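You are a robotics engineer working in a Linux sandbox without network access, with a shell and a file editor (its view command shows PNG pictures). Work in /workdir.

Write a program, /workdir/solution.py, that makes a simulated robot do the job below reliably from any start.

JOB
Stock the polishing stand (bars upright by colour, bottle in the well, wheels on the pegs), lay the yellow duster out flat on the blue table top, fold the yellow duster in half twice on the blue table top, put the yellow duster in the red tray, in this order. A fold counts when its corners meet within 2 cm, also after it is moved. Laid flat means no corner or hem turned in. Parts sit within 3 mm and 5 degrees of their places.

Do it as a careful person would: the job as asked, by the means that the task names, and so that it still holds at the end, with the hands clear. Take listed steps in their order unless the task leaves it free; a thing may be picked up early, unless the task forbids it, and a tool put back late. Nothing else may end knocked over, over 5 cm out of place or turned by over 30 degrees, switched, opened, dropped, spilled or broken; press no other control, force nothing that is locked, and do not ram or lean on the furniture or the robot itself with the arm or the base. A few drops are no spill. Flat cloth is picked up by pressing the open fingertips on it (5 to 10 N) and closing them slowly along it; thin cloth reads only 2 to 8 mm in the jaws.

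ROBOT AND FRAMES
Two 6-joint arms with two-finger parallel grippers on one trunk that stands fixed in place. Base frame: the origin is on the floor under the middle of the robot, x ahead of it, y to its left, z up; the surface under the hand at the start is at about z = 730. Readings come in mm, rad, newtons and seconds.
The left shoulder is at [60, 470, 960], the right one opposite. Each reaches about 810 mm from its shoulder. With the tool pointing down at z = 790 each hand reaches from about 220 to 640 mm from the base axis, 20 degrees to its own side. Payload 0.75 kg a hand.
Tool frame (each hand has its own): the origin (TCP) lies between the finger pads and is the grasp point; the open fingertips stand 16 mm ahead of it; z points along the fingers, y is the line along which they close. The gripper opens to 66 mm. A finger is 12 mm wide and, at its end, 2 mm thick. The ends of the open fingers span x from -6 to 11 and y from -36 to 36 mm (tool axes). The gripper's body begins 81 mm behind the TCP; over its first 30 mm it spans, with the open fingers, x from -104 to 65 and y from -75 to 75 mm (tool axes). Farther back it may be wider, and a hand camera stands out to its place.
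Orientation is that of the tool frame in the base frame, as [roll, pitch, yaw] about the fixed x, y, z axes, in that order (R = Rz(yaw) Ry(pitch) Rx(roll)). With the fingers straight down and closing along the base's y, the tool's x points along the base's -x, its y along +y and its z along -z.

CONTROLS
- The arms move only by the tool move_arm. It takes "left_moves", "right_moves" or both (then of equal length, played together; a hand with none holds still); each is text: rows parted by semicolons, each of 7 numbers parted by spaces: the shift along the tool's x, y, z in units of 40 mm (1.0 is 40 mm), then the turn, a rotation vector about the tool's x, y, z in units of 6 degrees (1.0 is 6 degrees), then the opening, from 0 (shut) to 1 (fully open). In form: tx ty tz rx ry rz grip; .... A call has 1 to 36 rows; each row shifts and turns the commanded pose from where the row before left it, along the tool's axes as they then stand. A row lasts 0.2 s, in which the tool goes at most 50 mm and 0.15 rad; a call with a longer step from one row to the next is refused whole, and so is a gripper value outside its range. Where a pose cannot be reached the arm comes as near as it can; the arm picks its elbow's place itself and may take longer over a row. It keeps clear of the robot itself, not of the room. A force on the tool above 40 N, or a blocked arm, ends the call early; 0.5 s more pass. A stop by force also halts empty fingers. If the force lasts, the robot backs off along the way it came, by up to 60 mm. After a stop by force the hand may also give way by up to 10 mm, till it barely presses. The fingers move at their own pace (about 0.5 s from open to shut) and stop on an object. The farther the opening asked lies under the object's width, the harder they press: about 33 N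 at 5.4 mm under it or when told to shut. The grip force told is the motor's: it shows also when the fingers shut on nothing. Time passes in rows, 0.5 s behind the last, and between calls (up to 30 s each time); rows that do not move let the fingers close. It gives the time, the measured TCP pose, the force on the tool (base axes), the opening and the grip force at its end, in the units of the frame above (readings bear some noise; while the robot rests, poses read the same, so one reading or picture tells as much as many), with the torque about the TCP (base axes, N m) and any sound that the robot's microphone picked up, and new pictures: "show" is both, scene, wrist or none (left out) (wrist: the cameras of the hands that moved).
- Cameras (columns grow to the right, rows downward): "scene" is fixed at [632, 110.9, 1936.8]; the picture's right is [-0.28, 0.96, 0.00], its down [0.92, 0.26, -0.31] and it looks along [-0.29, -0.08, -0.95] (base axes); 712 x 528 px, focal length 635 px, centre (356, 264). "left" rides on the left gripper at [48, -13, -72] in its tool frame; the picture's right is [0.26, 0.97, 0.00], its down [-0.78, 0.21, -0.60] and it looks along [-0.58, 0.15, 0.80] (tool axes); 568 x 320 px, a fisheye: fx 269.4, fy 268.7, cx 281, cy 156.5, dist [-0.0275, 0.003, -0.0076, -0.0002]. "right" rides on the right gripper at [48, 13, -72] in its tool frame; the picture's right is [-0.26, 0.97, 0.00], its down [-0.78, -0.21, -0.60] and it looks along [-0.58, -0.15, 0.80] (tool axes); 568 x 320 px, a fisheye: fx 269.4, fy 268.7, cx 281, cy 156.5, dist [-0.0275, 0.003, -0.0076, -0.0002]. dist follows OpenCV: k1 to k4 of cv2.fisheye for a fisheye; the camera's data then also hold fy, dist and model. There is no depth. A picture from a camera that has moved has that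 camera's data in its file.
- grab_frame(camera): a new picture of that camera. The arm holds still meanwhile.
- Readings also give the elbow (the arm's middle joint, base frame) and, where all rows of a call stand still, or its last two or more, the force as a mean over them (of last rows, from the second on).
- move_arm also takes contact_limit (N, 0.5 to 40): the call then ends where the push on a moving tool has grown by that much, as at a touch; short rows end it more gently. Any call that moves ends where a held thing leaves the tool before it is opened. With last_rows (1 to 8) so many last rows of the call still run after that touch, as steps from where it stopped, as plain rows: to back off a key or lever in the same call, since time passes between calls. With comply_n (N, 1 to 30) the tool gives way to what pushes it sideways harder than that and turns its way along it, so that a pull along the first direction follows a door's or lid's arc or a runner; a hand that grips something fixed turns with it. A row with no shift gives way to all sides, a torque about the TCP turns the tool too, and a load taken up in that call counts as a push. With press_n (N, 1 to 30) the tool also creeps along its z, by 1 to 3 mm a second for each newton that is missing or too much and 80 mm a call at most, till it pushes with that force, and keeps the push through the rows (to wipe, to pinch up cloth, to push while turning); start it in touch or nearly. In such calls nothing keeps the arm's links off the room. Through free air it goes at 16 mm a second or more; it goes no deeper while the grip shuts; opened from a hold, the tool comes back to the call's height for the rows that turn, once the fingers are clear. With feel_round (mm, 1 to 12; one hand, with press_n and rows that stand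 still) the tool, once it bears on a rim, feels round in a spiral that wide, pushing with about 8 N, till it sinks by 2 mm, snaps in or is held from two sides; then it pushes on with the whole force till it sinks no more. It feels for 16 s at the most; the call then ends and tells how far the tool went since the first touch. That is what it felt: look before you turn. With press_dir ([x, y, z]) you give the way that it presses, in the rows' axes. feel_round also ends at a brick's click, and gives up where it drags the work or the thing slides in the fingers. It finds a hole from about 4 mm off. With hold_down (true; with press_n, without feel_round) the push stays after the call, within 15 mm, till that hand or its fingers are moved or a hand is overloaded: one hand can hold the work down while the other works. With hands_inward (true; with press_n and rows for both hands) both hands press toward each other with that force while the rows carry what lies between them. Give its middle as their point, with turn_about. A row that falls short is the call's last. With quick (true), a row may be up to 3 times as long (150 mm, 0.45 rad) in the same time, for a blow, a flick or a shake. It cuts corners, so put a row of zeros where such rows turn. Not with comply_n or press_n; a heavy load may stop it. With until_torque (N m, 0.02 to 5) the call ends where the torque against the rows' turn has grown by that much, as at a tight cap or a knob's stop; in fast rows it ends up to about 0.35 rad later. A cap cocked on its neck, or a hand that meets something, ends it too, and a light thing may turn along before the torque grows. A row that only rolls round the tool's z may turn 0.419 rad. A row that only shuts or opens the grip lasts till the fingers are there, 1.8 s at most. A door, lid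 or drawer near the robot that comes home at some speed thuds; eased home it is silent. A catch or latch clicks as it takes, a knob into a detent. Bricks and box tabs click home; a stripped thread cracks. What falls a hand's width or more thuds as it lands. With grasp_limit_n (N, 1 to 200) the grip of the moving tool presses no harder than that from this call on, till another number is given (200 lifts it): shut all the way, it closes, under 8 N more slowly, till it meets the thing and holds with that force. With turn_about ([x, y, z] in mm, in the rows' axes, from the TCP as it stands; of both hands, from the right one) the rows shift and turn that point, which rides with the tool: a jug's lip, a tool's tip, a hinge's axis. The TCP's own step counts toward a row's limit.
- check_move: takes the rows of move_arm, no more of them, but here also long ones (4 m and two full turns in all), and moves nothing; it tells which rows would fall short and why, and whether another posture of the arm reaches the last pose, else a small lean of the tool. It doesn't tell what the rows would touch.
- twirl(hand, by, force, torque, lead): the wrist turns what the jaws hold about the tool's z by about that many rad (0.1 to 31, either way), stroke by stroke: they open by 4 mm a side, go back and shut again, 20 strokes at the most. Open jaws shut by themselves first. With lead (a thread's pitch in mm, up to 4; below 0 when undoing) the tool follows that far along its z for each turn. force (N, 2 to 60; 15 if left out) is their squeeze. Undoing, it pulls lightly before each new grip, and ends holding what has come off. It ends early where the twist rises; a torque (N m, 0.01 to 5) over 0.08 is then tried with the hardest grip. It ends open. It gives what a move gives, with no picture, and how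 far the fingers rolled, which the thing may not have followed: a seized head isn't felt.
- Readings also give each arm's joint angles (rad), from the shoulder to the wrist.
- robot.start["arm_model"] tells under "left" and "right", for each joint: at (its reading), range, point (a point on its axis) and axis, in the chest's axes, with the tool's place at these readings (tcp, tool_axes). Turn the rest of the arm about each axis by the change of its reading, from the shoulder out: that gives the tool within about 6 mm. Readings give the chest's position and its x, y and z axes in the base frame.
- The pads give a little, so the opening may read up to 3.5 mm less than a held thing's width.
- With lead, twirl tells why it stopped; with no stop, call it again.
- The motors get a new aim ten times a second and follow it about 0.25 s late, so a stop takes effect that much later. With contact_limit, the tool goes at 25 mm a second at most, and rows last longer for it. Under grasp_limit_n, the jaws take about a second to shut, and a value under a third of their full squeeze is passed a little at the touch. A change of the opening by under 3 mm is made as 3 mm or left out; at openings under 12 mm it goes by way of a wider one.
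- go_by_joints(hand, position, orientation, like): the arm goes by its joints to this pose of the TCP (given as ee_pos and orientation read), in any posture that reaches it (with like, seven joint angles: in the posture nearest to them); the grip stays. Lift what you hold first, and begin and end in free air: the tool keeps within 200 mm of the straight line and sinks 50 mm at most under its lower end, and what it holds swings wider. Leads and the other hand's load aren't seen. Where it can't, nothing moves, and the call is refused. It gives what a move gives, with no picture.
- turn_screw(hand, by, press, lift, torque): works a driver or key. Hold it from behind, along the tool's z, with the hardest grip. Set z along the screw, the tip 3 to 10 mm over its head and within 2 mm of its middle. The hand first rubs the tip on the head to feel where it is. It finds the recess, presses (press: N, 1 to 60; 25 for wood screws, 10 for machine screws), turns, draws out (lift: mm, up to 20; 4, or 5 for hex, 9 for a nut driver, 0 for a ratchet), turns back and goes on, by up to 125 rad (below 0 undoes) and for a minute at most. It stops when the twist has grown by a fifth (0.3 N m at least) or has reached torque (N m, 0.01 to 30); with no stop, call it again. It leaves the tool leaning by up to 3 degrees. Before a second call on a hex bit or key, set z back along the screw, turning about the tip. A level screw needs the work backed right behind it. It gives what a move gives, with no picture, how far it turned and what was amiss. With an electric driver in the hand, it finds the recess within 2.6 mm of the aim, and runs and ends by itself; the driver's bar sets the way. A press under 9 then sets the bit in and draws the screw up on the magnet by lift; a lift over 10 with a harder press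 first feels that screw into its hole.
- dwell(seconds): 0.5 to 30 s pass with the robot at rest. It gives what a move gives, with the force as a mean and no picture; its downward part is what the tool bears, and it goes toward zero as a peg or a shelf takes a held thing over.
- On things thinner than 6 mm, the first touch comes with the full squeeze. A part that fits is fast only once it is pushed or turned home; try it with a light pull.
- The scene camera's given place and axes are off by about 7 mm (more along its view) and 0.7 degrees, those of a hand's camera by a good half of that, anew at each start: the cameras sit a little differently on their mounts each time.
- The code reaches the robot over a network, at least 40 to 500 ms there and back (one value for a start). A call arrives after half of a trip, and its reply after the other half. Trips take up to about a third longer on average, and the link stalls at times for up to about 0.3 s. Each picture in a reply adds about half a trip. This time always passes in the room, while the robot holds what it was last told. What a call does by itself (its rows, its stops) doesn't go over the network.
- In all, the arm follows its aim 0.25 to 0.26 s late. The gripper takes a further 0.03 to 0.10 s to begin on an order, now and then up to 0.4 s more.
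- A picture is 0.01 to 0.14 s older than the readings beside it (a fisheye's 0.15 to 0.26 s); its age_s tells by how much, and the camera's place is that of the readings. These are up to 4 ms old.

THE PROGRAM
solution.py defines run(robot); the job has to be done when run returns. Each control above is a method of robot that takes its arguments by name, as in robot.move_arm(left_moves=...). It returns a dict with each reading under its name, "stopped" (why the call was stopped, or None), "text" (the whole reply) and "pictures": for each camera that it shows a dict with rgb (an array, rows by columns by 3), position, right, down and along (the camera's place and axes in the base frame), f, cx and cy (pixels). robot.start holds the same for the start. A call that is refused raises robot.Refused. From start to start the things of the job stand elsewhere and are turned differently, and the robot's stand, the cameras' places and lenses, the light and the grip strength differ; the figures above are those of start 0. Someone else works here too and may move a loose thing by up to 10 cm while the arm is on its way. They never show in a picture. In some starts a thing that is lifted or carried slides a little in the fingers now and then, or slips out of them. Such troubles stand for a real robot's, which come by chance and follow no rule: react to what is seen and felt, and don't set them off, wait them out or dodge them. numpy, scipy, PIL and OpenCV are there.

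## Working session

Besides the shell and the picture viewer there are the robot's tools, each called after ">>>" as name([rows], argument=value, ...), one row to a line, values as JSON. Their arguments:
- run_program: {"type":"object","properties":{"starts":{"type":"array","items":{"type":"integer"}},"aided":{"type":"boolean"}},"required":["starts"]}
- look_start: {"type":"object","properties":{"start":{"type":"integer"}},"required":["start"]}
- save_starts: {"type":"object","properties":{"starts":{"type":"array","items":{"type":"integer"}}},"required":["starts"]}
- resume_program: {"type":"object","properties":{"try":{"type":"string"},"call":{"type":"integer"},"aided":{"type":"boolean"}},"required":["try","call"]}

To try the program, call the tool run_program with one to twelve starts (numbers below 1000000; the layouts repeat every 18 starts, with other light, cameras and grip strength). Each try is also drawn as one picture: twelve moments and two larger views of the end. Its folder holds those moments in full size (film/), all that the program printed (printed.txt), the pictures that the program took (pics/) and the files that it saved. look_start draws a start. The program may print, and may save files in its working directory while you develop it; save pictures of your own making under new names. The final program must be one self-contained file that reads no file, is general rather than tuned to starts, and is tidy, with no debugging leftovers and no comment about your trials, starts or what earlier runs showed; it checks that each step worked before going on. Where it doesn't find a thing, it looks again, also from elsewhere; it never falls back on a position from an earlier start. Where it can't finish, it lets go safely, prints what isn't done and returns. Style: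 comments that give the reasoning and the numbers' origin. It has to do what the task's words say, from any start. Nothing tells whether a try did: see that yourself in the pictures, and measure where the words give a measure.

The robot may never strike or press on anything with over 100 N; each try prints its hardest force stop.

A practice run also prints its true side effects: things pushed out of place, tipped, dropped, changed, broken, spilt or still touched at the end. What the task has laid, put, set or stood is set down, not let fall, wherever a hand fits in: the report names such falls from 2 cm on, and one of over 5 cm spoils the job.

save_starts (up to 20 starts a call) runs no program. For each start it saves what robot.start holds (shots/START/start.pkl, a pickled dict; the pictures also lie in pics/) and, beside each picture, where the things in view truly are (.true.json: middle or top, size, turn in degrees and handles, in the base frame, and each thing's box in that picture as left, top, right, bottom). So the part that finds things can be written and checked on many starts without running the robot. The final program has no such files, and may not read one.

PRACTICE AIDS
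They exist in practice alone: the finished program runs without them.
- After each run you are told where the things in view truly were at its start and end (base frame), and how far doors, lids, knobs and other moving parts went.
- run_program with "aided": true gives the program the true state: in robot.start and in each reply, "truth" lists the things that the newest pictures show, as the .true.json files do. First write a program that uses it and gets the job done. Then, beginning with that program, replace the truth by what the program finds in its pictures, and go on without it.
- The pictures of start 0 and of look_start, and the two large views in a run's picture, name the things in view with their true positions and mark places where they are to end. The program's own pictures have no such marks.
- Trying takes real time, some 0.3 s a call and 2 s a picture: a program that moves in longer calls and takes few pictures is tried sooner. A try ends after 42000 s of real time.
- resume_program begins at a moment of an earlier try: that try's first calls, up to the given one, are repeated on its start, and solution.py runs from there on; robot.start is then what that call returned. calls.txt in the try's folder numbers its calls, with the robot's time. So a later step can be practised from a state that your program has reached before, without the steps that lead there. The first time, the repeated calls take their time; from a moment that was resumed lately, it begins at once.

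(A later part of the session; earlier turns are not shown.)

View /workdir/v/a.png

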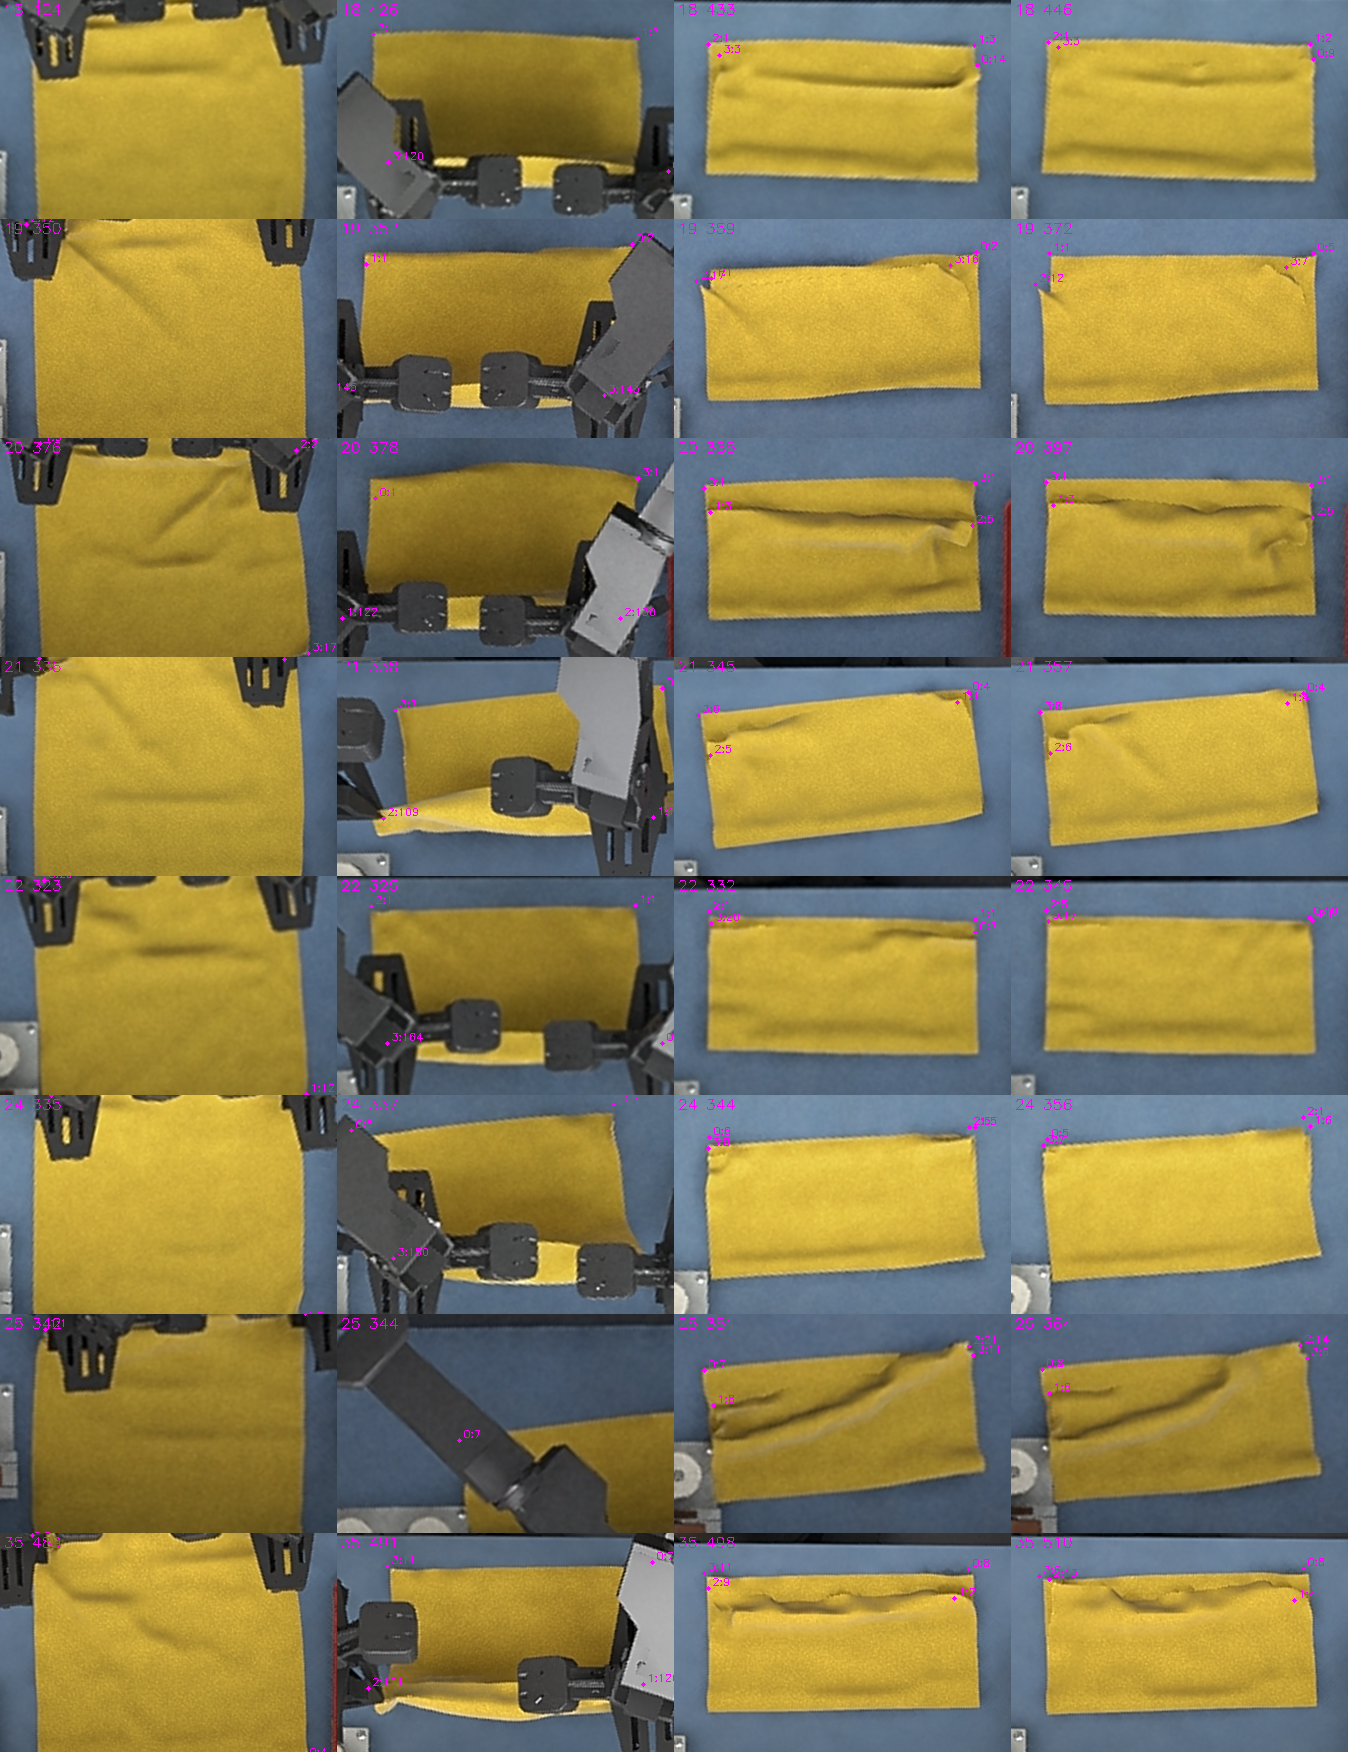

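```bash
cd /workdir && for s in 18 19 20 21 22 24 25 35; do echo "=== $s"; awk '/= s1/{f=1} f{print}' runs/089_start$s/out.txt | grep -v "CHECKPOINT\|RECT\|File\|\^\|~\|pressed\|PEEK\|unroll\|FLAT\|\] tips\|\] end\|\] up\|= s2" | sed -E 's/^\[([0-9]+) [^]]*\]/\1/; s/ +/ /g; s/, /,/g; s/CLOTH //; s/sides \[[^]]*\]//; s/open .*//; s/\{.*\}//' | tr -d "'" | cut -c1-120 | grep '^[0-9]'; done; python3 - <<'EOF'
import subprocess,re
args=[]
for s in (18,19,20,22,24,25,35):
    L=open('/workdir/runs/089_start%d/out.txt'%s).read().split('\n')
    n=lambda pat:[int(l[1:].split()[0]) for l in L if re.search(pat,l)][0]
    args.append('089_start%d:%d,%d,%d'%(s,n(r'= f2'),n(r'= s3'),n(r'= tray')))
subprocess.run(['python3','dev/tv.py','6','0.9','110,110']+args,cwd='/workdir')
EOF
```

```text
=== 18
446 = s1 [[322,212,9],[305,210,2],[303,-79,1],[308,-68,3]] top 15.00  [149. 294.]
457 pinched left [380.8 157.8 3.4] [ 3.9 3.1 -1.2] 3.60
458 pinched [[344,198,1],[328,203,1],[304,-75,1],[309,-64,3]]  top 26.00 
458 tabs [54.1]
462 laid [[354,20,16],[338,28,17],[304,-75,1],[309,-64,3]]  top 53.00 
466 = f2 [[314,-65,18],[302,-45,18],[304,-75,1],[309,-65,3]] top 51.00  [149. 153.]
485 = s3 [[323,-58,15],[312,-40,14],[312,-65,1],[318,-54,3]] top 36.00  [149. 154.]
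493 pinched left [388.4 37.8 4.9] [ 7.6 0.3 -1.5] 7.80
494 pinched! [[328,-60,15],[317,-41,13],[317,-70,1],[323,-61,3]]  top 36.00 
497 laid [[385,322,14],[370,339,14],[378,297,5],[385,315,7]]  top 48.00 
501 = tray [[385,320,15],[369,335,15],[379,295,5],[384,312,7]] top 37.00  [149. 158.]
=== 19
372 = s1 [[263,179,5],[262,-112,1],[299,-125,12],[279,149,7]] top 15.00  [160. 300.]
383 pinched left [332.1 126.8 2.7] [ 4.9 2.7 -1.2] 6.70
384 pinched [[299,180,5],[261,-110,1],[299,-123,12],[291,137,22]]  top 32.00 
384 tabs [46.2]
388 laid [[292,-38,7],[261,-111,1],[298,-123,12],[299,-90,32]]  top 49.00 
392 = f2 [[289,-100,42],[261,-110,1],[300,-125,10],[302,-109,10]] top 42.00  [163. 149.]
411 = s3 [[279,-106,10],[259,-91,1],[297,-110,5],[296,-99,3]] top 33.00  [163. 149.]
419 pinched left [354.2 -2.5 4.3] [ 5.4 -0.6 -2.5] 11.90
420 pinched! [[287,-114,14],[264,-106,1],[303,-125,5],[302,-114,5]]  top 34.00 
423 laid [[308,276,16],[299,267,18],[324,257,10],[324,271,9]]  top 43.00 
427 = tray [[307,274,15],[299,267,18],[324,257,10],[324,271,8]] top 33.00  [160. 148.]
=== 20
397 = s1 [[275,-9,1],[300,-1,3],[314,284,5],[278,283,1]] top 21.00  [149. 294.]
407 pinched left [348.5 230. 2.4] [ 2.4 3.7 -1. ] 3.80
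408 pinched [[275,-6,1],[301,1,3],[325,259,15],[309,273,1]]  top 26.00 
408 tabs [52.6]
412 laid [[275,-6,1],[299,4,7],[318,69,25],[307,83,9]]  top 56.00 
416 = f2 [[275,-6,1],[299,3,5],[315,8,36],[307,39,43]] top 45.00  [151. 150.]
435 = s3 [[287,-4,1],[305,2,4],[315,1,19],[298,18,23]] top 31.00  [151. 150.]
443 pinched left [357.4 102.5 4.8] [ 7.1 0.8 -2. ] 7.70
444 pinched! [[294,-10,1],[312,-4,4],[322,-4,20],[305,15,25]]  top 36.00 
447 laid [[320,344,5],[340,353,10],[350,355,27],[325,381,22]]  top 43.00 
451 = tray [[320,343,5],[340,352,10],[350,353,27],[324,379,21]] top 38.00  [152. 147.]
=== 21
357 = s1 [[283,339,4],[294,321,4],[349,62,6],[305,51,8]] top 18.00  [147. 293.]
367 STOP stopped in row 10 (left hand): the held thing left the tool; the comma
367 pinched left [353.6 296.2 3.3] [-1.2 11.3 -0. ] 13.40
368 pinched [[306,343,1],[305,323,7],[350,69,6],[306,57,7]]  top 25.00 
368 tabs [46.9]
370 Traceback (most recent call last):
=== 22
345 = s1 [[296,252,10],[298,256,1],[288,-36,5],[301,-33,17]] top 17.00  [147. 293.]
356 pinched left [370. 203.3 2.1] [ 2. 4.1 -1.1] 3.60
357 pinched [[325,254,4],[326,254,1],[289,-26,5],[303,-24,16]]  top 27.00 
357 tabs [58.]
361 laid [[307,65,28],[324,74,8],[289,-27,5],[302,-25,16]]  top 40.00 
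365 = f2 [[293,-14,23],[319,70,7],[289,-27,5],[301,-25,14]] top 35.00  [149. 146.]
384 = s3 [[297,-8,12],[302,-6,18],[297,-20,3],[306,-19,8]] top 23.00  [150. 147.]
392 pinched left [380.6 77.7 3.9] [ 9.1 0.6 -2. ] 8.30
393 pinched! [[300,-16,12],[306,-7,17],[300,-27,1],[309,-27,8]]  top 25.00 
396 laid [[381,356,16],[384,368,20],[382,342,6],[390,344,14]]  top 39.00 
400 = tray [[380,355,15],[382,367,20],[382,340,7],[390,343,14]] top 31.00  [151. 150.]
=== 24
356 = s1 [[283,-55,5],[269,234,6],[259,227,1],[290,-59,7]] top 15.00  [148. 293.]
367 pinched left [345.4 182.1 2. ] [ 4.2 3.8 -0.9] 4.00
368 pinched [[283,-51,5],[303,227,10],[296,226,1],[290,-55,7]]  top 28.00 
368 tabs [52.5]
372 laid [[283,-54,4],[323,33,36],[297,25,14],[290,-58,6]]  top 39.00 
376 = f2 [[283,-54,3],[304,-44,9],[293,-60,15],[290,-58,7]] top 32.00  [148. 149.]
396 = s3 [[286,-35,3],[296,-25,11],[293,-40,10],[291,-38,6]] top 20.00  [149. 149.]
404 pinched left [369. 62.2 4. ] [ 6.1 1. -2.3] 9.90
405 pinched! [[295,-44,3],[304,-34,10],[302,-49,10],[300,-47,6]]  top 26.00 
408 laid [[312,341,9],[317,363,15],[318,345,15],[314,346,12]]  top 46.00 
412 = tray [[311,341,9],[317,362,16],[318,344,15],[314,346,12]] top 31.00  [150. 150.]
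=== 25
364 = s1 [[288,-112,8],[314,-104,6],[263,168,14],[275,179,6]] top 25.00  [148. 289.]
375 pinched left [338.3 131.3 2.6] [ 1.8 4.1 -1. ] 8.70
376 pinched [[289,-109,8],[314,-101,6],[283,171,12],[305,168,1]]  top 25.00 
376 tabs [53.1]
380 laid [[287,-108,8],[313,-104,6],[300,-21,19],[329,-27,7]]  top 43.00 
384 = f2 [[287,-108,7],[312,-104,6],[290,-72,36],[313,-41,14]] top 54.00  [148. 143.]
403 = s3 [[294,-96,9],[323,-94,3],[309,-102,1],[324,-104,11]] top 24.00  [153. 146.]
411 pinched left [354.9 9.1 4.6] [ 6.7 -2.3 -1.3] 8.10
412 pinched! [[304,-110,8],[334,-106,4],[320,-115,1],[334,-112,10]]  top 30.00 
415 laid [[274,306,12],[305,307,9],[289,308,8],[302,311,18]]  top 49.00 
419 = tray [[273,305,12],[305,307,8],[289,306,8],[301,309,18]] top 30.00  [155. 150.]
=== 35
510 = s1 [[291,357,8],[325,347,4],[304,80,13],[299,68,6]] top 25.00  [148. 294.]
520 pinched left [371.2 314.2 1.1] [ 1.1 4. -1.8] 13.90
521 pinched [[309,352,12],[332,330,4],[305,80,13],[300,69,4]]  top 25.00 
521 tabs [48.3]
525 laid [[315,159,24],[331,140,19],[305,72,9],[300,65,4]]  top 34.00 
529 = f2 [[310,74,32],[326,81,29],[305,71,4],[300,64,2]] top 35.00  [152. 144.]
548 = s3 [[309,64,10],[306,67,11],[309,79,3],[305,72,1]] top 22.00  [150. 148.]
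556 pinched left [381. 170.7 1.7] [ 8.4 3.4 -1.8] 7.90
557 pinched! [[308,64,18],[307,65,18],[307,75,3],[302,67,1]]  top 25.00 
560 laid [[381,458,22],[389,447,23],[388,451,7],[383,449,5]]  top 36.00 
564 = tray [[380,457,21],[388,446,22],[388,451,7],[383,448,5]] top 34.00  [150. 150.]
```

View /workdir/v/a.png

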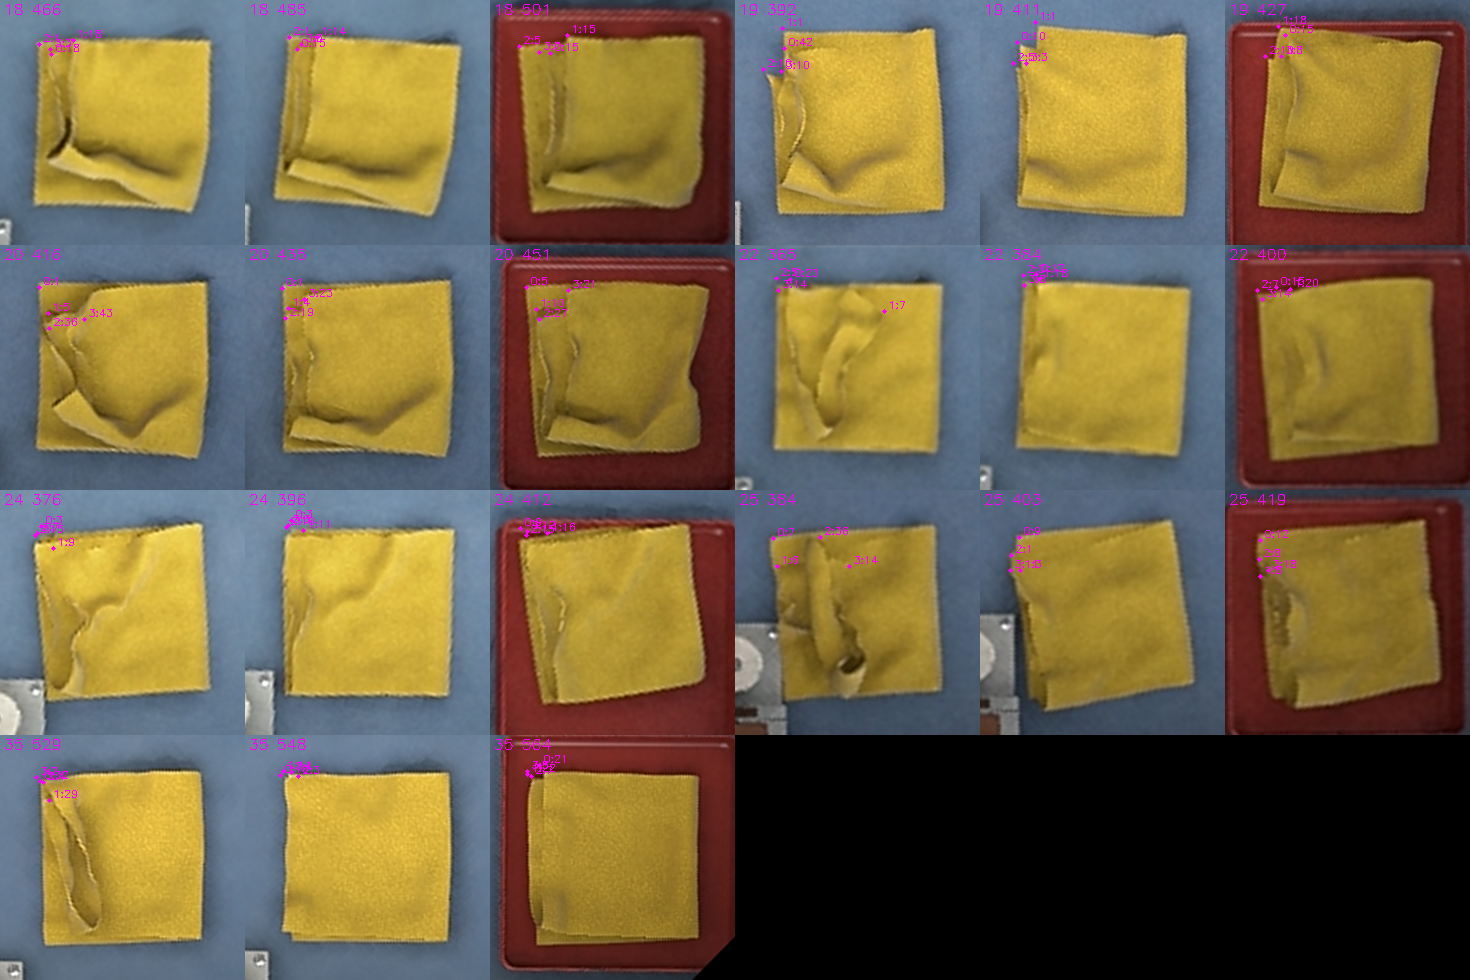

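```bash
cd /workdir && python3 - <<'EOF'
import subprocess,re
args=[]
for s in (22,24,35,25):
    L=open('/workdir/runs/089_start%d/out.txt'%s).read().split('\n')
    ns=[int(l[1:].split()[0]) for l in L if 'PEEK' in l][-4:]
    args.append('089_start%d:%s'%(s,','.join(map(str,ns[1:]))))
subprocess.run(['python3','dev/raw.py','3','0.9']+args,cwd='/workdir')
EOF
```

```text
(no output)
```

View /workdir/v/a.png

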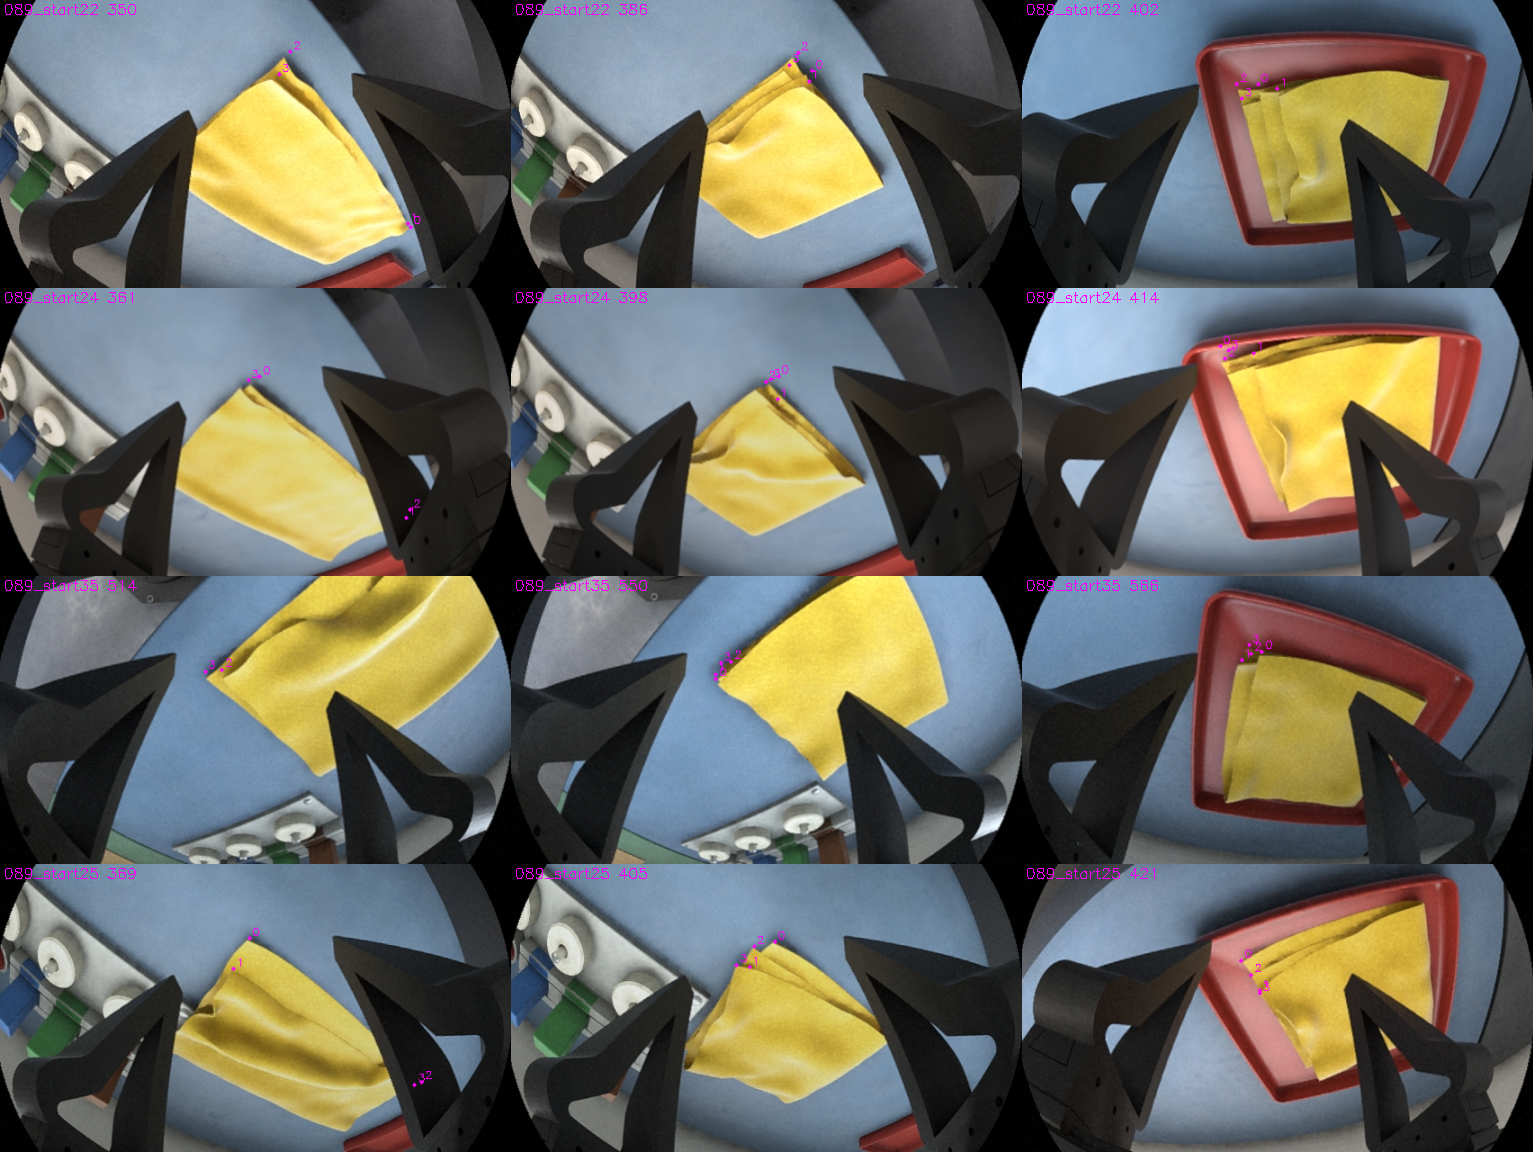

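```bash
cd /workdir && cat dev/main_k2.py | head -40; dev/fk.sh 021 069 070 071 072 073 074 | grep -v "tips\|unroll" | awk '/^==/{n=0} n++<9'
```

```text
def scoop(w, arm, edge, inward, span, out, tilts, still=0.9, force=PRESS, widths=None):
    inw = np.r_[inward, 0]; tilts = np.atleast_1d(tilts)
    def pose(level, inner, width, t):
        R = rot(t * DEG * np.cross(-UP, inw)) @ level.R; y = R[:, 1] * np.sign(R[:, 1] @ inw); return Pose(inner - width / 2 * y - R @ PINCH, R)
    pin = at(edge + (span - out) * inward, 3)
    options = sorted(w.pinch_options(arm, edge + (span / 2 - out) * inward, left_of(inward), (0,), span), key=lambda o: o[0])
    level = next(p for _, p in options if min(arm.room(hovering(pose(p, pin, span, t), h)) for t in tilts for h in (0, 75)) > 0.02)
    first = pose(level, pin, span, tilts[0])
    w.touch(arm, first, span, force); off = arm.pose.p - first.p
    if widths is None: widths = np.r_[np.linspace(span, 13, int(span / 6) - 1)[1:], 0, 0]
    ts = np.interp(np.arange(1, len(widths) + 1), np.linspace(0, len(widths), len(tilts)), tilts)
    path = [pose(level, pin - (1 - still) / 2 * (span - k) * inw, k, t).moved(off) for k, t in zip(widths, ts)]
    w.stroke(arm, path, widths, force); note('pinched', arm.name, arm.pose.p - first.p, arm.force, arm.width); w.check_hold(arm)

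def rel(w, tag):
    cloth = w.duster(); t = true(w, 'yellow duster')[0]; c = np.array(t['own_corners']) - (0, 0, 730)
    note('=', tag, c.astype(int).tolist(), 'top', t['top_z'] - 730, {'%d%d' % (i, j): round(norm(c[i] - c[j])) for i in range(4) for j in range(i) if norm(c[i] - c[j]) < 90}, np.round(cloth.frame()[2]))
    checkpoint(w); return cloth
def fold1(w, cloth, inset=8., span=46., tension=4., low=8., endx=45., sweep=70., bias=0.):
    middle, ahead, _ = cloth.frame(); across = left_of(ahead)
    middle, width = cloth.chord(middle, across)
    spots = {arm: cloth.chord(middle + side * (width / 2 - 24) * across, ahead)[0] + bias * ahead for arm, side in zip(w.arms, (1, -1))}
    spots = {arm: cloth.nearest(spots[arm] + side * 24 * across) for arm, side in zip(w.arms, (1, -1))} if 0 else {arm: spots[arm] + side * across * ((cloth.chord(spots[arm], across, 20)[0] - spots[arm]) @ across * side + cloth.chord(spots[arm], across, 20)[1] / 2 - inset) for arm, side in zip(w.arms, (1, -1))}
    pair = w.best_pair(*(w.pinch_options(arm, spot, across, (0,), span) for arm, spot in spots.items()))
    apart = w.pinch_both(*pair[1:], span) + tension
    end, run = w.bed - (SIDE / 2 - endx) * X, HALF_HANG + sweep
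    w.carry_both([at(middle, 150), at(end + (run - 10) * X, 160), at(end + run * X, HALF_HANG + 8)], apart, 15)
    lay = laying(run, HALF_HANG); lay[-1] = (run, low)
    w.carry_both([at(end + (run - step) * X, height) for step, height in lay], apart, 17)
    w.let_go(*w.arms); w.release()
    return rel(w, 'fold1')
FL = dict(tilts=(4, 4, -15, -30, -25, -10, 0), widths=[40, 37, 34, 31, 28, 25, 22, 19, 16, 13, 0, 0])
def fold2(w, cloth, span=46, out=6., tilts=3., t=44., still=1., dx=0., top=100., side=-1, low=16., x=0., widths=None, free=(50, 25, 10), pitch=0.):
    arm = w.left; middle, ahead, size = cloth.frame(); across = side * left_of(ahead)
    middle, length = cloth.chord(middle + dx * ahead, across, 25)
    end, goal = middle + length / 2 * across, middle - (length / 2 - t) * across + x * ahead
    scoop(w, arm, end, -across, span, out, tilts, still, widths=widths); cloth_truth(w, 'pinched!')
    first = arm.pose; start = tips(arm)[:2]; axis = np.cross(-UP, np.r_[across, 0])
    rows = paced(np.array([(*tips(arm), 0)] + [(*at(start + p * (goal - start), h), 100 * pitch * DEG * min(1, p * 1.3)) for p, h in [(0.06, 0.3 * top), (0.25, 0.8 * top), (0.5, top), (0.75, 0.8 * top), (0.94, 0.4 * top), (1, low)]]), 15)[1:]
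    path = [Pose(r[:3] - rot(-r[3] / 100 * axis) @ first.R @ PINCH, rot(-r[3] / 100 * axis) @ first.R) for r in rows]
== 021_start4
241 quad [[257.5510061528687,-36.598335181755274],[250.15920353672286,250.57300058255527],[542.1708146158029,254.68300733013865],[545.0780672608092,-3
246 pinched left [ 3.5 -2.5 2.2] [-3. 2.2 9.4] 2.60
251 pinched right [ 4.2 3.8 -0.2] [2.5 2. 8.8] 3.00
252 pinched! [[527,-43,4],[268,-33,5],[273,256,17],[528,251,1]]  top 18.00 
254 hung! [[493,-36,18],[472,-32,19],[471,256,24],[483,251,21]]  top 167.00 
256 laid [[421,-47,9],[419,-39,3],[424,253,1],[430,247,1]]  top 34.00 
260 fold1 [[422,-47,9],[419,-39,3],[424,253,1],[431,247,1]]  top 17.00 
260 {(1,0): 9,(3,2): 9}
== 069_start0
260 JOB c=fold1(w,cloth,36.5,46);  c=fold2(w,c)
266 pinched left [ 3.6 -4.2 2.7] [-3.7 2.6 8.1] 7.40
271 pinched right [2.7 5.9 3.6] [-3.5 -5.1 9.4] 1.90
272 pinched! [[282,-85,1],[535,-61,6],[509,231,3],[267,211,2]]  top 26.00 
272 room 0.47 -0.27 56.71
274 hung! [[468,-70,7],[504,-40,5],[505,216,21],[514,185,1]]  top 147.00 
274 room 0.35 -0.27 53.74
276 laid [[429,-74,7],[444,-59,6],[442,234,4],[454,217,1]]  top 34.00 
== 070_start0
260 JOB c=fold1(w,cloth,24,36,pitch=30,endx=65,rel_=(30,10,0));  c=fold2(w,c)
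266 pinched left [ 5.2 -4.7 3.1] [-0.8 0.7 8.8] 4.30
271 pinched right [3.1 5.7 3.6] [-1.7 -1.9 9.3] 2.20
272 pinched! [[281,-85,2],[536,-59,6],[513,233,4],[271,212,2]]  top 22.00 
272 room 0.42 -0.27 53.31
274 hung! [[483,-62,5],[514,-26,5],[533,221,22],[527,199,3]]  top 145.00 
274 room 0.14 -0.27 19.24
276 laid [[464,-57,7],[467,-36,15],[465,238,2],[466,216,1]]  top 34.00 
== 071_start0
260 JOB c=fold1(w,cloth,8,46,tension=4);  c=fold2(w,c)
266 pinched left [ 4.1 -4.5 3.3] [-5.1 3.2 8. ] 2.20
271 pinched right [3.1 6.4 3.4] [-1.6 -2.2 9.2] 2.90
272 pinched! [[281,-89,2],[538,-67,6],[522,226,3],[266,208,2]]  top 18.00 
272 room 0.47 -0.27 52.60
274 hung! [[491,-62,7],[509,-44,8],[519,214,3],[506,214,5]]  top 144.00 
274 room 0.31 -0.27 47.62
276 laid [[446,-65,6],[449,-54,13],[452,228,4],[438,232,1]]  top 28.00 
== 072_start0
260 JOB c=fold1(w,cloth); c=fold2(w,c,**FL)
266 pinched left [ 1.1 -2.1 2.5] [-3.1 2. 9.4] 2.90
271 pinched right [1.6 4.9 2.9] [-3.5 -3.9 8.6] 2.90
278 = fold1 [[442,-68,6],[443,-61,12],[448,227,4],[442,229,1]] top 18.00 {10: 9,32: 7} [148. 295.]
283 pinched left [ 2.8 10.5 3.2] [-1.5 3.7 11.3] 0.00
283 Traceback (most recent call last):
 exec(job,globals(),dict(w=w,cloth=cloth))
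 scoop(w,arm,end,-across,span,out,tilts,still,widths=widths); cloth_truth(w,pinched!)
== 073_start0
260 JOB c=fold1(w,cloth,8,56,0); c=fold2(w,c,span=44,**FL)
266 pinched left [ 2.7 -1.4 2.6] [-4.1 3.6 9.2] 2.60
271 pinched right [3.9 5.6 3.2] [ 1. -0.4 8.5] 3.50
278 = fold1 [[441,-77,7],[430,-61,12],[425,228,5],[374,183,1]] top 21.00 {10: 20,32: 68} [149. 303.]
278 Traceback (most recent call last):
 exec(job,globals(),dict(w=w,cloth=cloth))
 scoop(w,arm,end,-across,span,out,tilts,still,widths=widths); cloth_truth(w,pinched!)
 level = next(p for _,p in options if min(arm.room(hovering(pose(p,pin,span,t),h)) for t in tilts for h in (0,75)) > 0.02)
== 074_start0
260 JOB c=fold1(w,cloth,12,40,6,bias=4); c=fold2(w,c,side=1,**FL)
266 pinched left [ 2.1 -1.4 2.6] [-4. 2.9 8.4] 2.60
271 pinched right [3.7 3.9 3. ] [-3.5 -3.9 8.6] 2.70
278 = fold1 [[437,-77,6],[446,-56,9],[433,237,5],[453,219,1]] top 18.00 {10: 23,32: 27} [147. 305.]
283 pinched left [ 9.5 -23.7 1.4] [ 3. -1.2 12.2] 2.60
284 pinched! [[436,-79,6],[445,-59,9],[424,220,5],[460,210,1]]  top 24.00 
284 room 0.06 [ 0.3 -0.1 -10. ]
286 laid [[442,-86,6],[450,-64,9],[405,-4,5],[456,143,1]]  top 41.00 
```

```bash
cd /workdir && ls runs/021*/v* runs/069*/v* runs/072*/v* runs/073*/v* runs/074*/v* | tr '\n' ' '; cat dev/resume.txt | tr '\n' ' '
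```

```text
runs/021_start4/v241.pkl runs/021_start4/v252.pkl runs/021_start4/v254.pkl runs/021_start4/v256.pkl runs/021_start4/v260.pkl runs/021_start4/v266.pkl runs/021_start4/v268.pkl runs/021_start4/v270.pkl runs/021_start4/v274.pkl runs/069_start0/v261.pkl runs/069_start0/v272.pkl runs/069_start0/v274.pkl runs/069_start0/v276.pkl runs/069_start0/v281.pkl runs/069_start0/v287.pkl runs/069_start0/v289.pkl runs/069_start0/v293.pkl runs/072_start0/v261.pkl runs/072_start0/v278.pkl runs/073_start0/v261.pkl runs/073_start0/v278.pkl runs/074_start0/v261.pkl runs/074_start0/v278.pkl runs/074_start0/v284.pkl runs/074_start0/v286.pkl runs/074_start0/v290.pkl 013_start0/ck199.pkl 013_start1/ck179.pkl 013_start3/ck207.pkl 013_start7/ck196.pkl 016_start0/ck229.pkl 019_start4/ck218.pkl 020_start4/ck240.pkl 021_start4/ck274.pkl 021_start4/ck260.pkl 030_start0/ck269.pkl 039_start16/ck318.pkl 039_start16/ck276.pkl 039_start4/ck320.pkl 045_start0/ck280.pkl 045_start0/ck260.pkl 045_start12/ck276.pkl 042_start16/ck360.pkl 072_start0/ck278.pkl 079_start0/ck300.pkl 079_start0/ck280.pkl 086_start0/ck334.pkl 086_start0/ck301.pkl 
```

```bash
cd /workdir
cat > dev/main_k5.py <<'EOF'
def rel(w, tag):
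    w.release(); cloth = w.duster(); t = true(w, 'yellow duster')[0]; c = np.array(t['own_corners']) - (0, 0, 730)
    m, ahead, size = cloth.frame(); order = getattr(w, 'order', None)
    if order is None: order = w.order = np.argsort(c[:, 2])
    local = np.c_[(c[order, :2] - c[order[0], :2]) @ np.array([ahead, left_of(ahead)]).T, c[order, 2]]
    note('=', tag, order.tolist(), np.round(local).astype(int).tolist(), 'top', t['top_z'] - 730, 'gap', round(norm(c[:, None] - c).max()), np.round(size), round(angle_of(ahead) / DEG))
    checkpoint(w); return cloth
def G(**k): globals().update(k)
def press_open(w, arm, span, force=4, floor=4.):
    w.press(arm, force, tips(arm)[2] - TABLE_Z - floor); widths = np.linspace(13, span, int(span / 6))
    w.stroke(arm, [arm.pose] * len(widths), widths, force); w.go(arm, hovering(arm.pose, FLIGHT), speed=15)
def t2(w, cloth, inset=9., span=48., po=True):
    arm, (middle, ahead, size) = w.left, cloth.frame()
    edge, out = cloth.end(left_of(ahead), size[0], middle, 60)
    w.pinch(arm, w.pinch_pose(arm, cloth.nearest(edge) - inset * out, out, (0,), span), span); cloth_truth(w, 'pinched!')
    way, start = w.tray.R[:2, 1], tips(arm)[:2]
    end, heading = w.tray.p[:2] + 68 * way, heading_of(arm.pose) + angle_of(way) - angle_of(out)
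    w.carry(arm, [at(start + 5 * out, 50), at(end - 130 * way, 70), at(end - 50 * way, 60), at(end - 10 * way, 35), at(end, 18)], heading, 12)
    cloth_truth(w, 'laid'); press_open(w, arm, span) if po else w.let_go(arm)
    return rel(w, 't2')
def t3(w, cloth, depth=22., span=62., po=False, sx=1, sy=1, tx=1):
    arm, (middle, ahead, size) = w.left, cloth.frame()
    out = unit(sx * ahead + sy * left_of(ahead)); corner = cloth.outline[np.argmax(cloth.outline @ out)]
    w.pinch(arm, w.pinch_pose(arm, corner - depth * out, out, (0,), span), span); cloth_truth(w, 'pinched!')
    way, start = unit(w.tray.R[:2, 1] + tx * w.tray.R[:2, 0]), tips(arm)[:2]
    end, heading = w.tray.p[:2] + (104 - depth + 4) * way, heading_of(arm.pose) + angle_of(way) - angle_of(out)
    w.carry(arm, [at(start + 5 * out, 50), at(end - 210 * way, 70), at(end - 130 * way, 75), at(end - 50 * way, 60), at(end - 10 * way, 35), at(end, 16)], heading, 12)
    cloth_truth(w, 'laid'); press_open(w, arm, span) if po else w.let_go(arm)
    return rel(w, 't3')
def t1(w, c): w.into_tray(c); return rel(w, 't1')
def crease(w, cloth, places, floor=4.):
    m, ahead, size = cloth.frame(); edge, out = cloth.end(left_of(ahead), size[0], m, 60)
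    for aside, back in places: w.unroll(edge - aside * left_of(out) - back * out, -out, 0, floor + 7.)
    return rel(w, 'crease')
def pull(w, cloth, aside, pin_in, span, by, floor=4., way=-Y, step=1.5, force=5):
    """pin the protruding layers and draw the top layer toward the pin"""
    arm, (m, ahead, size) = w.left, cloth.frame(); way = max((ahead, -ahead, left_of(ahead), -left_of(ahead)), key=lambda s: s @ way)
    edge, out = cloth.end(way, size[0], m, 60); spot = edge + aside * left_of(out)
    level = w.pinch_pose(arm, spot - (pin_in + span / 2) * out, left_of(out), span=span)
    pin = at(spot - pin_in * out, floor + 4); pose = w.pinning(pin, level.R, -out, span, -step)
    w.touch(arm, pose, span, force); pin = pin + arm.pose.p - pose.p
    widths = np.linspace(span, span - by, int(by / 4) + 1)[1:]
    w.stroke(arm, [w.pinning(pin, level.R, -out, k, -step) for k in widths], widths, force); note('pulled', arm.width)
    w.go(arm, hovering(arm.pose, FLIGHT), speed=15)
    return rel(w, 'pull')
def pk(w, c):
    m, ahead, size = c.frame(); pose = w.viewpoint(w.left, at(m - 50 * ahead - 50 * left_of(ahead), 0), -20 * DEG, 0., 80)
    w.fly(w.left, pose, opening=66); w.look(w.left); w.park()
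def run(robot):
    w = restore(Folder, robot, resumed(robot))
    try:
        job = queued(); cloth = rel(w, 'start')
        exec(job, globals(), dict(w=w, c=cloth))
    except Exception:
        note(traceback.format_exc())
EOF
cat > dev/queue.txt <<'EOF'
c=t2(w,c); pk(w,c)
c=t3(w,c); pk(w,c)
c=t1(w,c); pk(w,c); c=crease(w,c,[(-55,10),(0,10)]); pk(w,c); c=pull(w,c,-50,5,50,12); pk(w,c)
EOF
./b.sh main_k5; grep -n "def hovering" -A6 src/*.py; grep -n "def find_tray" -A28 src/40_parts.py
```

```text
src/50_stock.py:34:def hovering(tool, height):
src/50_stock.py-35-    """The tool drawn back along the fingers till their tips are so high over the table."""
src/50_stock.py-36-    tips = tool((TIP_X, 0, TIP))[2] - TABLE_Z
src/50_stock.py-37-    return tool.backed(max(0.0, height - tips) / -tool.R[2, 2])
src/50_stock.py-38-
src/50_stock.py-39-
src/50_stock.py-40-class Seat:
166:    def find_tray(self, view):
167-        """The tray is the one large red thing on the table. True if it is found."""
168-        for blob, area in patches(view, "red", self.over_table(view.spots(), 10)):
169-            if area > 15000:
170-                outline, (x, y, _) = Outline(view, blob), view.lift(mask_pixels(blob).mean(0), 10)
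171-                fits = [outline.fit(TRAY, lambda v: on_table(x + v[0], y + v[1], yaw + v[2]), (40, 40, 1.0))
172-                        for yaw in (0.0, 45 * DEG)]
173-                best = max(fits, key=lambda pose: outline.match(pose(TRAY)))
174-                if outline.match(best(TRAY)) > 0.85:
175-                    self.tray = on_table(*best.p[:2], wrap(best.yaw, np.pi / 2))
176-                    return True
177-        return False
178-
179-    def on_stand(self, points, margin=0.0):
180-        return (np.abs(self.stand.inv()(points)[..., :2]) < np.add(PLATE_HALF, margin)).all(-1)
181-
182-    def parts_seen(self, view):
183-        region = self.over_table(view.spots(), 10) | self.over_table(view.spots(80), 10)
184-        stand = view.silhouette(self.stand(box_points(*STAND_BOX)))
185-        for body in [part.points for part in self.seated] + [self.tray(TRAY)]:
186-            region &= ~grown(view.silhouette(body), 3)
187-        region &= ~grown(grown(view.painted("yellow"), -1), 4)      # the duster's shaded folds look brown
188-        seen = []
189-        for colour, kind in KINDS.items():
190-            found = []
191-            for blob, area in patches(view, colour, region & ~grown(stand, 2) if kind == "wheel" else region):
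192-                # From a bar's end face (750 mm2) to its broadside (2900), less what may be hidden.
193-                part = part_in(view, blob, colour) if 450 < area < 5000 else None
194-                if part and part.match > 0.62 and self.over_table(part.pose.p, -5):
```

>>> resume_program(try="086_start0", call=334, aided=true)

```text
start 0: the program ran to its end; ended at 868 s after 18 calls; force stops 0; side effects: none; picture: runs/090_start0/film.png
truly, at the start (base frame, mm): compound bar middle [380.0, -221.0, 766.0], turned -118.0 degrees; compound bar middle [386.0, -277.0, 766.0], turned 44.0 degrees; compound bar middle [316.0, 28.0, 766.0], turned 109.0 degrees; felt wheel middle [332.0, -69.0, 739.0], turned 58.0 degrees; felt wheel middle [305.0, -216.0, 739.0], turned 76.0 degrees; felt wheel middle [303.0, -331.0, 739.0], turned 110.0 degrees; polish bottle middle [433.0, -381.0, 770.0], turned -48.0 degrees; yellow duster middle [505.0, 97.0, 750.0], its own corners [[527.0, 59.0, 731.0], [508.0, -37.0, 733.0], [458.0, 104.0, 799.0], [561.0, 197.0, 731.0]], 30% lying open; blue table top top [493.0, 80.0, 730.0], turned 90.0 degrees; red tray top [450.0, 375.0, 734.0], turned 90.0 degrees; red tray middle [450.0, 375.0, 742.0], turned -90.0 degrees
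truly, at the end (base frame, mm): compound bar middle [562.0, -142.0, 774.0], turned -91.0 degrees; compound bar middle [563.0, -201.0, 774.0], turned 90.0 degrees; compound bar middle [563.0, -263.0, 774.0], turned 90.0 degrees; felt wheel middle [500.0, -146.0, 747.0], turned 20.0 degrees; felt wheel middle [500.0, -314.0, 747.0], turned 47.0 degrees; felt wheel middle [500.0, -230.0, 747.0], turned 88.0 degrees; polish bottle middle [561.0, -330.0, 778.0], turned -1.0 degrees; yellow duster middle [456.0, 379.0, 739.0], its own corners [[393.0, 301.0, 736.0], [391.0, 304.0, 735.0], [403.0, 315.0, 745.0], [399.0, 299.0, 744.0]], 26% lying open; blue table top top [493.0, 80.0, 730.0], turned 90.0 degrees; red tray top [450.0, 375.0, 734.0], turned 90.0 degrees; brown spares box left lid wing middle [332.0, -685.0, 731.0], turned to 0.0 degrees (shut 90.0, open 0.0); white tray middle [192.0, 682.0, 740.0], turned 0.0 degrees; brown spares box lid flap middle [428.0, -587.0, 731.0], turned to 0.0 degrees (shut 90.0, open 0.0); brown spares box lid middle [428.0, -688.0, 731.0], turned to 0.0 degrees (shut 90.0, open 0.0); brown spares box left back ear middle [322.0, -795.0, 731.0], turned to 0.0 degrees (shut 90.0, open 0.0); brown spares box back wall middle [428.0, -795.0, 731.0], turned to -0.0 degrees (shut 90.0, open 0.0)
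truly, parts that move: brown spares box left lid wing turns from 90 (shut) to 0 (open) degrees: 0 at the start, 0 to 0 on the way, 0 at the end; brown spares box lid flap turns from 90 (shut) to 0 (open) degrees: 0 at the start, 0 to 0 on the way, 0 at the end; brown spares box lid turns from 90 (shut) to 0 (open) degrees: 0 at the start, 0 to 0 on the way, 0 at the end; brown spares box left back ear turns from 90 (shut) to 0 (open) degrees: 0 at the start, 0 to 0 on the way, 0 at the end; brown spares box back wall turns from 90 (shut) to 0 (open) degrees: -0 at the start, -0 to -0 on the way, -0 at the end
```

>>> resume_program(try="086_start0", call=334, aided=true)

```text
start 0: the program ran to its end; ended at 860 s after 17 calls; force stops 0; side effects: none; picture: runs/091_start0/film.png
truly, at the start (base frame, mm): compound bar middle [380.0, -221.0, 766.0], turned -118.0 degrees; compound bar middle [386.0, -277.0, 766.0], turned 44.0 degrees; compound bar middle [316.0, 28.0, 766.0], turned 109.0 degrees; felt wheel middle [332.0, -69.0, 739.0], turned 58.0 degrees; felt wheel middle [305.0, -216.0, 739.0], turned 76.0 degrees; felt wheel middle [303.0, -331.0, 739.0], turned 110.0 degrees; polish bottle middle [433.0, -381.0, 770.0], turned -48.0 degrees; yellow duster middle [505.0, 97.0, 750.0], its own corners [[527.0, 59.0, 731.0], [508.0, -37.0, 733.0], [458.0, 104.0, 799.0], [561.0, 197.0, 731.0]], 30% lying open; blue table top top [493.0, 80.0, 730.0], turned 90.0 degrees; red tray top [450.0, 375.0, 734.0], turned 90.0 degrees; red tray middle [450.0, 375.0, 742.0], turned -90.0 degrees
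truly, at the end (base frame, mm): compound bar middle [562.0, -142.0, 774.0], turned -91.0 degrees; compound bar middle [563.0, -201.0, 774.0], turned 90.0 degrees; compound bar middle [563.0, -263.0, 774.0], turned 90.0 degrees; felt wheel middle [500.0, -146.0, 747.0], turned 20.0 degrees; felt wheel middle [500.0, -314.0, 747.0], turned 47.0 degrees; felt wheel middle [500.0, -230.0, 747.0], turned 88.0 degrees; polish bottle middle [561.0, -330.0, 778.0], turned -1.0 degrees; yellow duster middle [460.0, 372.0, 741.0], its own corners [[399.0, 289.0, 736.0], [395.0, 291.0, 735.0], [410.0, 308.0, 746.0], [414.0, 290.0, 744.0]], 26% lying open; blue table top top [493.0, 80.0, 730.0], turned 90.0 degrees; red tray top [450.0, 375.0, 734.0], turned 90.0 degrees; brown spares box left lid wing middle [332.0, -685.0, 731.0], turned to 0.0 degrees (shut 90.0, open 0.0); white tray middle [192.0, 682.0, 740.0], turned 0.0 degrees; brown spares box lid flap middle [428.0, -587.0, 731.0], turned to 0.0 degrees (shut 90.0, open 0.0); brown spares box lid middle [428.0, -688.0, 731.0], turned to 0.0 degrees (shut 90.0, open 0.0); brown spares box left back ear middle [322.0, -795.0, 731.0], turned to 0.0 degrees (shut 90.0, open 0.0); brown spares box back wall middle [428.0, -795.0, 731.0], turned to -0.0 degrees (shut 90.0, open 0.0)
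truly, parts that move: brown spares box left lid wing turns from 90 (shut) to 0 (open) degrees: 0 at the start, 0 to 0 on the way, 0 at the end; brown spares box lid flap turns from 90 (shut) to 0 (open) degrees: 0 at the start, 0 to 0 on the way, 0 at the end; brown spares box lid turns from 90 (shut) to 0 (open) degrees: 0 at the start, 0 to 0 on the way, 0 at the end; brown spares box left back ear turns from 90 (shut) to 0 (open) degrees: 0 at the start, 0 to 0 on the way, 0 at the end; brown spares box back wall turns from 90 (shut) to 0 (open) degrees: -0 at the start, -0 to -0 on the way, -0 at the end
```

>>> resume_program(try="086_start0", call=334, aided=true)

```text
start 0: the program ran to its end; ended at 919 s after 43 calls; force stops 0; side effects: none; picture: runs/092_start0/film.png
truly, at the start (base frame, mm): compound bar middle [380.0, -221.0, 766.0], turned -118.0 degrees; compound bar middle [386.0, -277.0, 766.0], turned 44.0 degrees; compound bar middle [316.0, 28.0, 766.0], turned 109.0 degrees; felt wheel middle [332.0, -69.0, 739.0], turned 58.0 degrees; felt wheel middle [305.0, -216.0, 739.0], turned 76.0 degrees; felt wheel middle [303.0, -331.0, 739.0], turned 110.0 degrees; polish bottle middle [433.0, -381.0, 770.0], turned -48.0 degrees; yellow duster middle [505.0, 97.0, 750.0], its own corners [[527.0, 59.0, 731.0], [508.0, -37.0, 733.0], [458.0, 104.0, 799.0], [561.0, 197.0, 731.0]], 30% lying open; blue table top top [493.0, 80.0, 730.0], turned 90.0 degrees; red tray top [450.0, 375.0, 734.0], turned 90.0 degrees; red tray middle [450.0, 375.0, 742.0], turned -90.0 degrees
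truly, at the end (base frame, mm): compound bar middle [562.0, -142.0, 774.0], turned -91.0 degrees; compound bar middle [563.0, -201.0, 774.0], turned 90.0 degrees; compound bar middle [563.0, -263.0, 774.0], turned 90.0 degrees; felt wheel middle [500.0, -146.0, 747.0], turned 20.0 degrees; felt wheel middle [500.0, -314.0, 747.0], turned 47.0 degrees; felt wheel middle [500.0, -230.0, 747.0], turned 88.0 degrees; polish bottle middle [561.0, -330.0, 778.0], turned -1.0 degrees; yellow duster middle [443.0, 378.0, 738.0], its own corners [[375.0, 304.0, 736.0], [374.0, 305.0, 735.0], [375.0, 314.0, 742.0], [383.0, 303.0, 742.0]], 26% lying open; blue table top top [493.0, 80.0, 730.0], turned 90.0 degrees; red tray top [450.0, 375.0, 734.0], turned 90.0 degrees; brown spares box left lid wing middle [332.0, -685.0, 731.0], turned to 0.0 degrees (shut 90.0, open 0.0); white tray middle [192.0, 682.0, 740.0], turned 0.0 degrees; brown spares box lid flap middle [428.0, -587.0, 731.0], turned to 0.0 degrees (shut 90.0, open 0.0); brown spares box lid middle [428.0, -688.0, 731.0], turned to 0.0 degrees (shut 90.0, open 0.0); brown spares box left back ear middle [322.0, -795.0, 731.0], turned to 0.0 degrees (shut 90.0, open 0.0); brown spares box back wall middle [428.0, -795.0, 731.0], turned to -0.0 degrees (shut 90.0, open 0.0)
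truly, parts that move: brown spares box left lid wing turns from 90 (shut) to 0 (open) degrees: 0 at the start, 0 to 0 on the way, 0 at the end; brown spares box lid flap turns from 90 (shut) to 0 (open) degrees: 0 at the start, 0 to 0 on the way, 0 at the end; brown spares box lid turns from 90 (shut) to 0 (open) degrees: 0 at the start, 0 to 0 on the way, 0 at the end; brown spares box left back ear turns from 90 (shut) to 0 (open) degrees: 0 at the start, 0 to 0 on the way, 0 at the end; brown spares box back wall turns from 90 (shut) to 0 (open) degrees: -0 at the start, -0 to -0 on the way, -0 at the end
```

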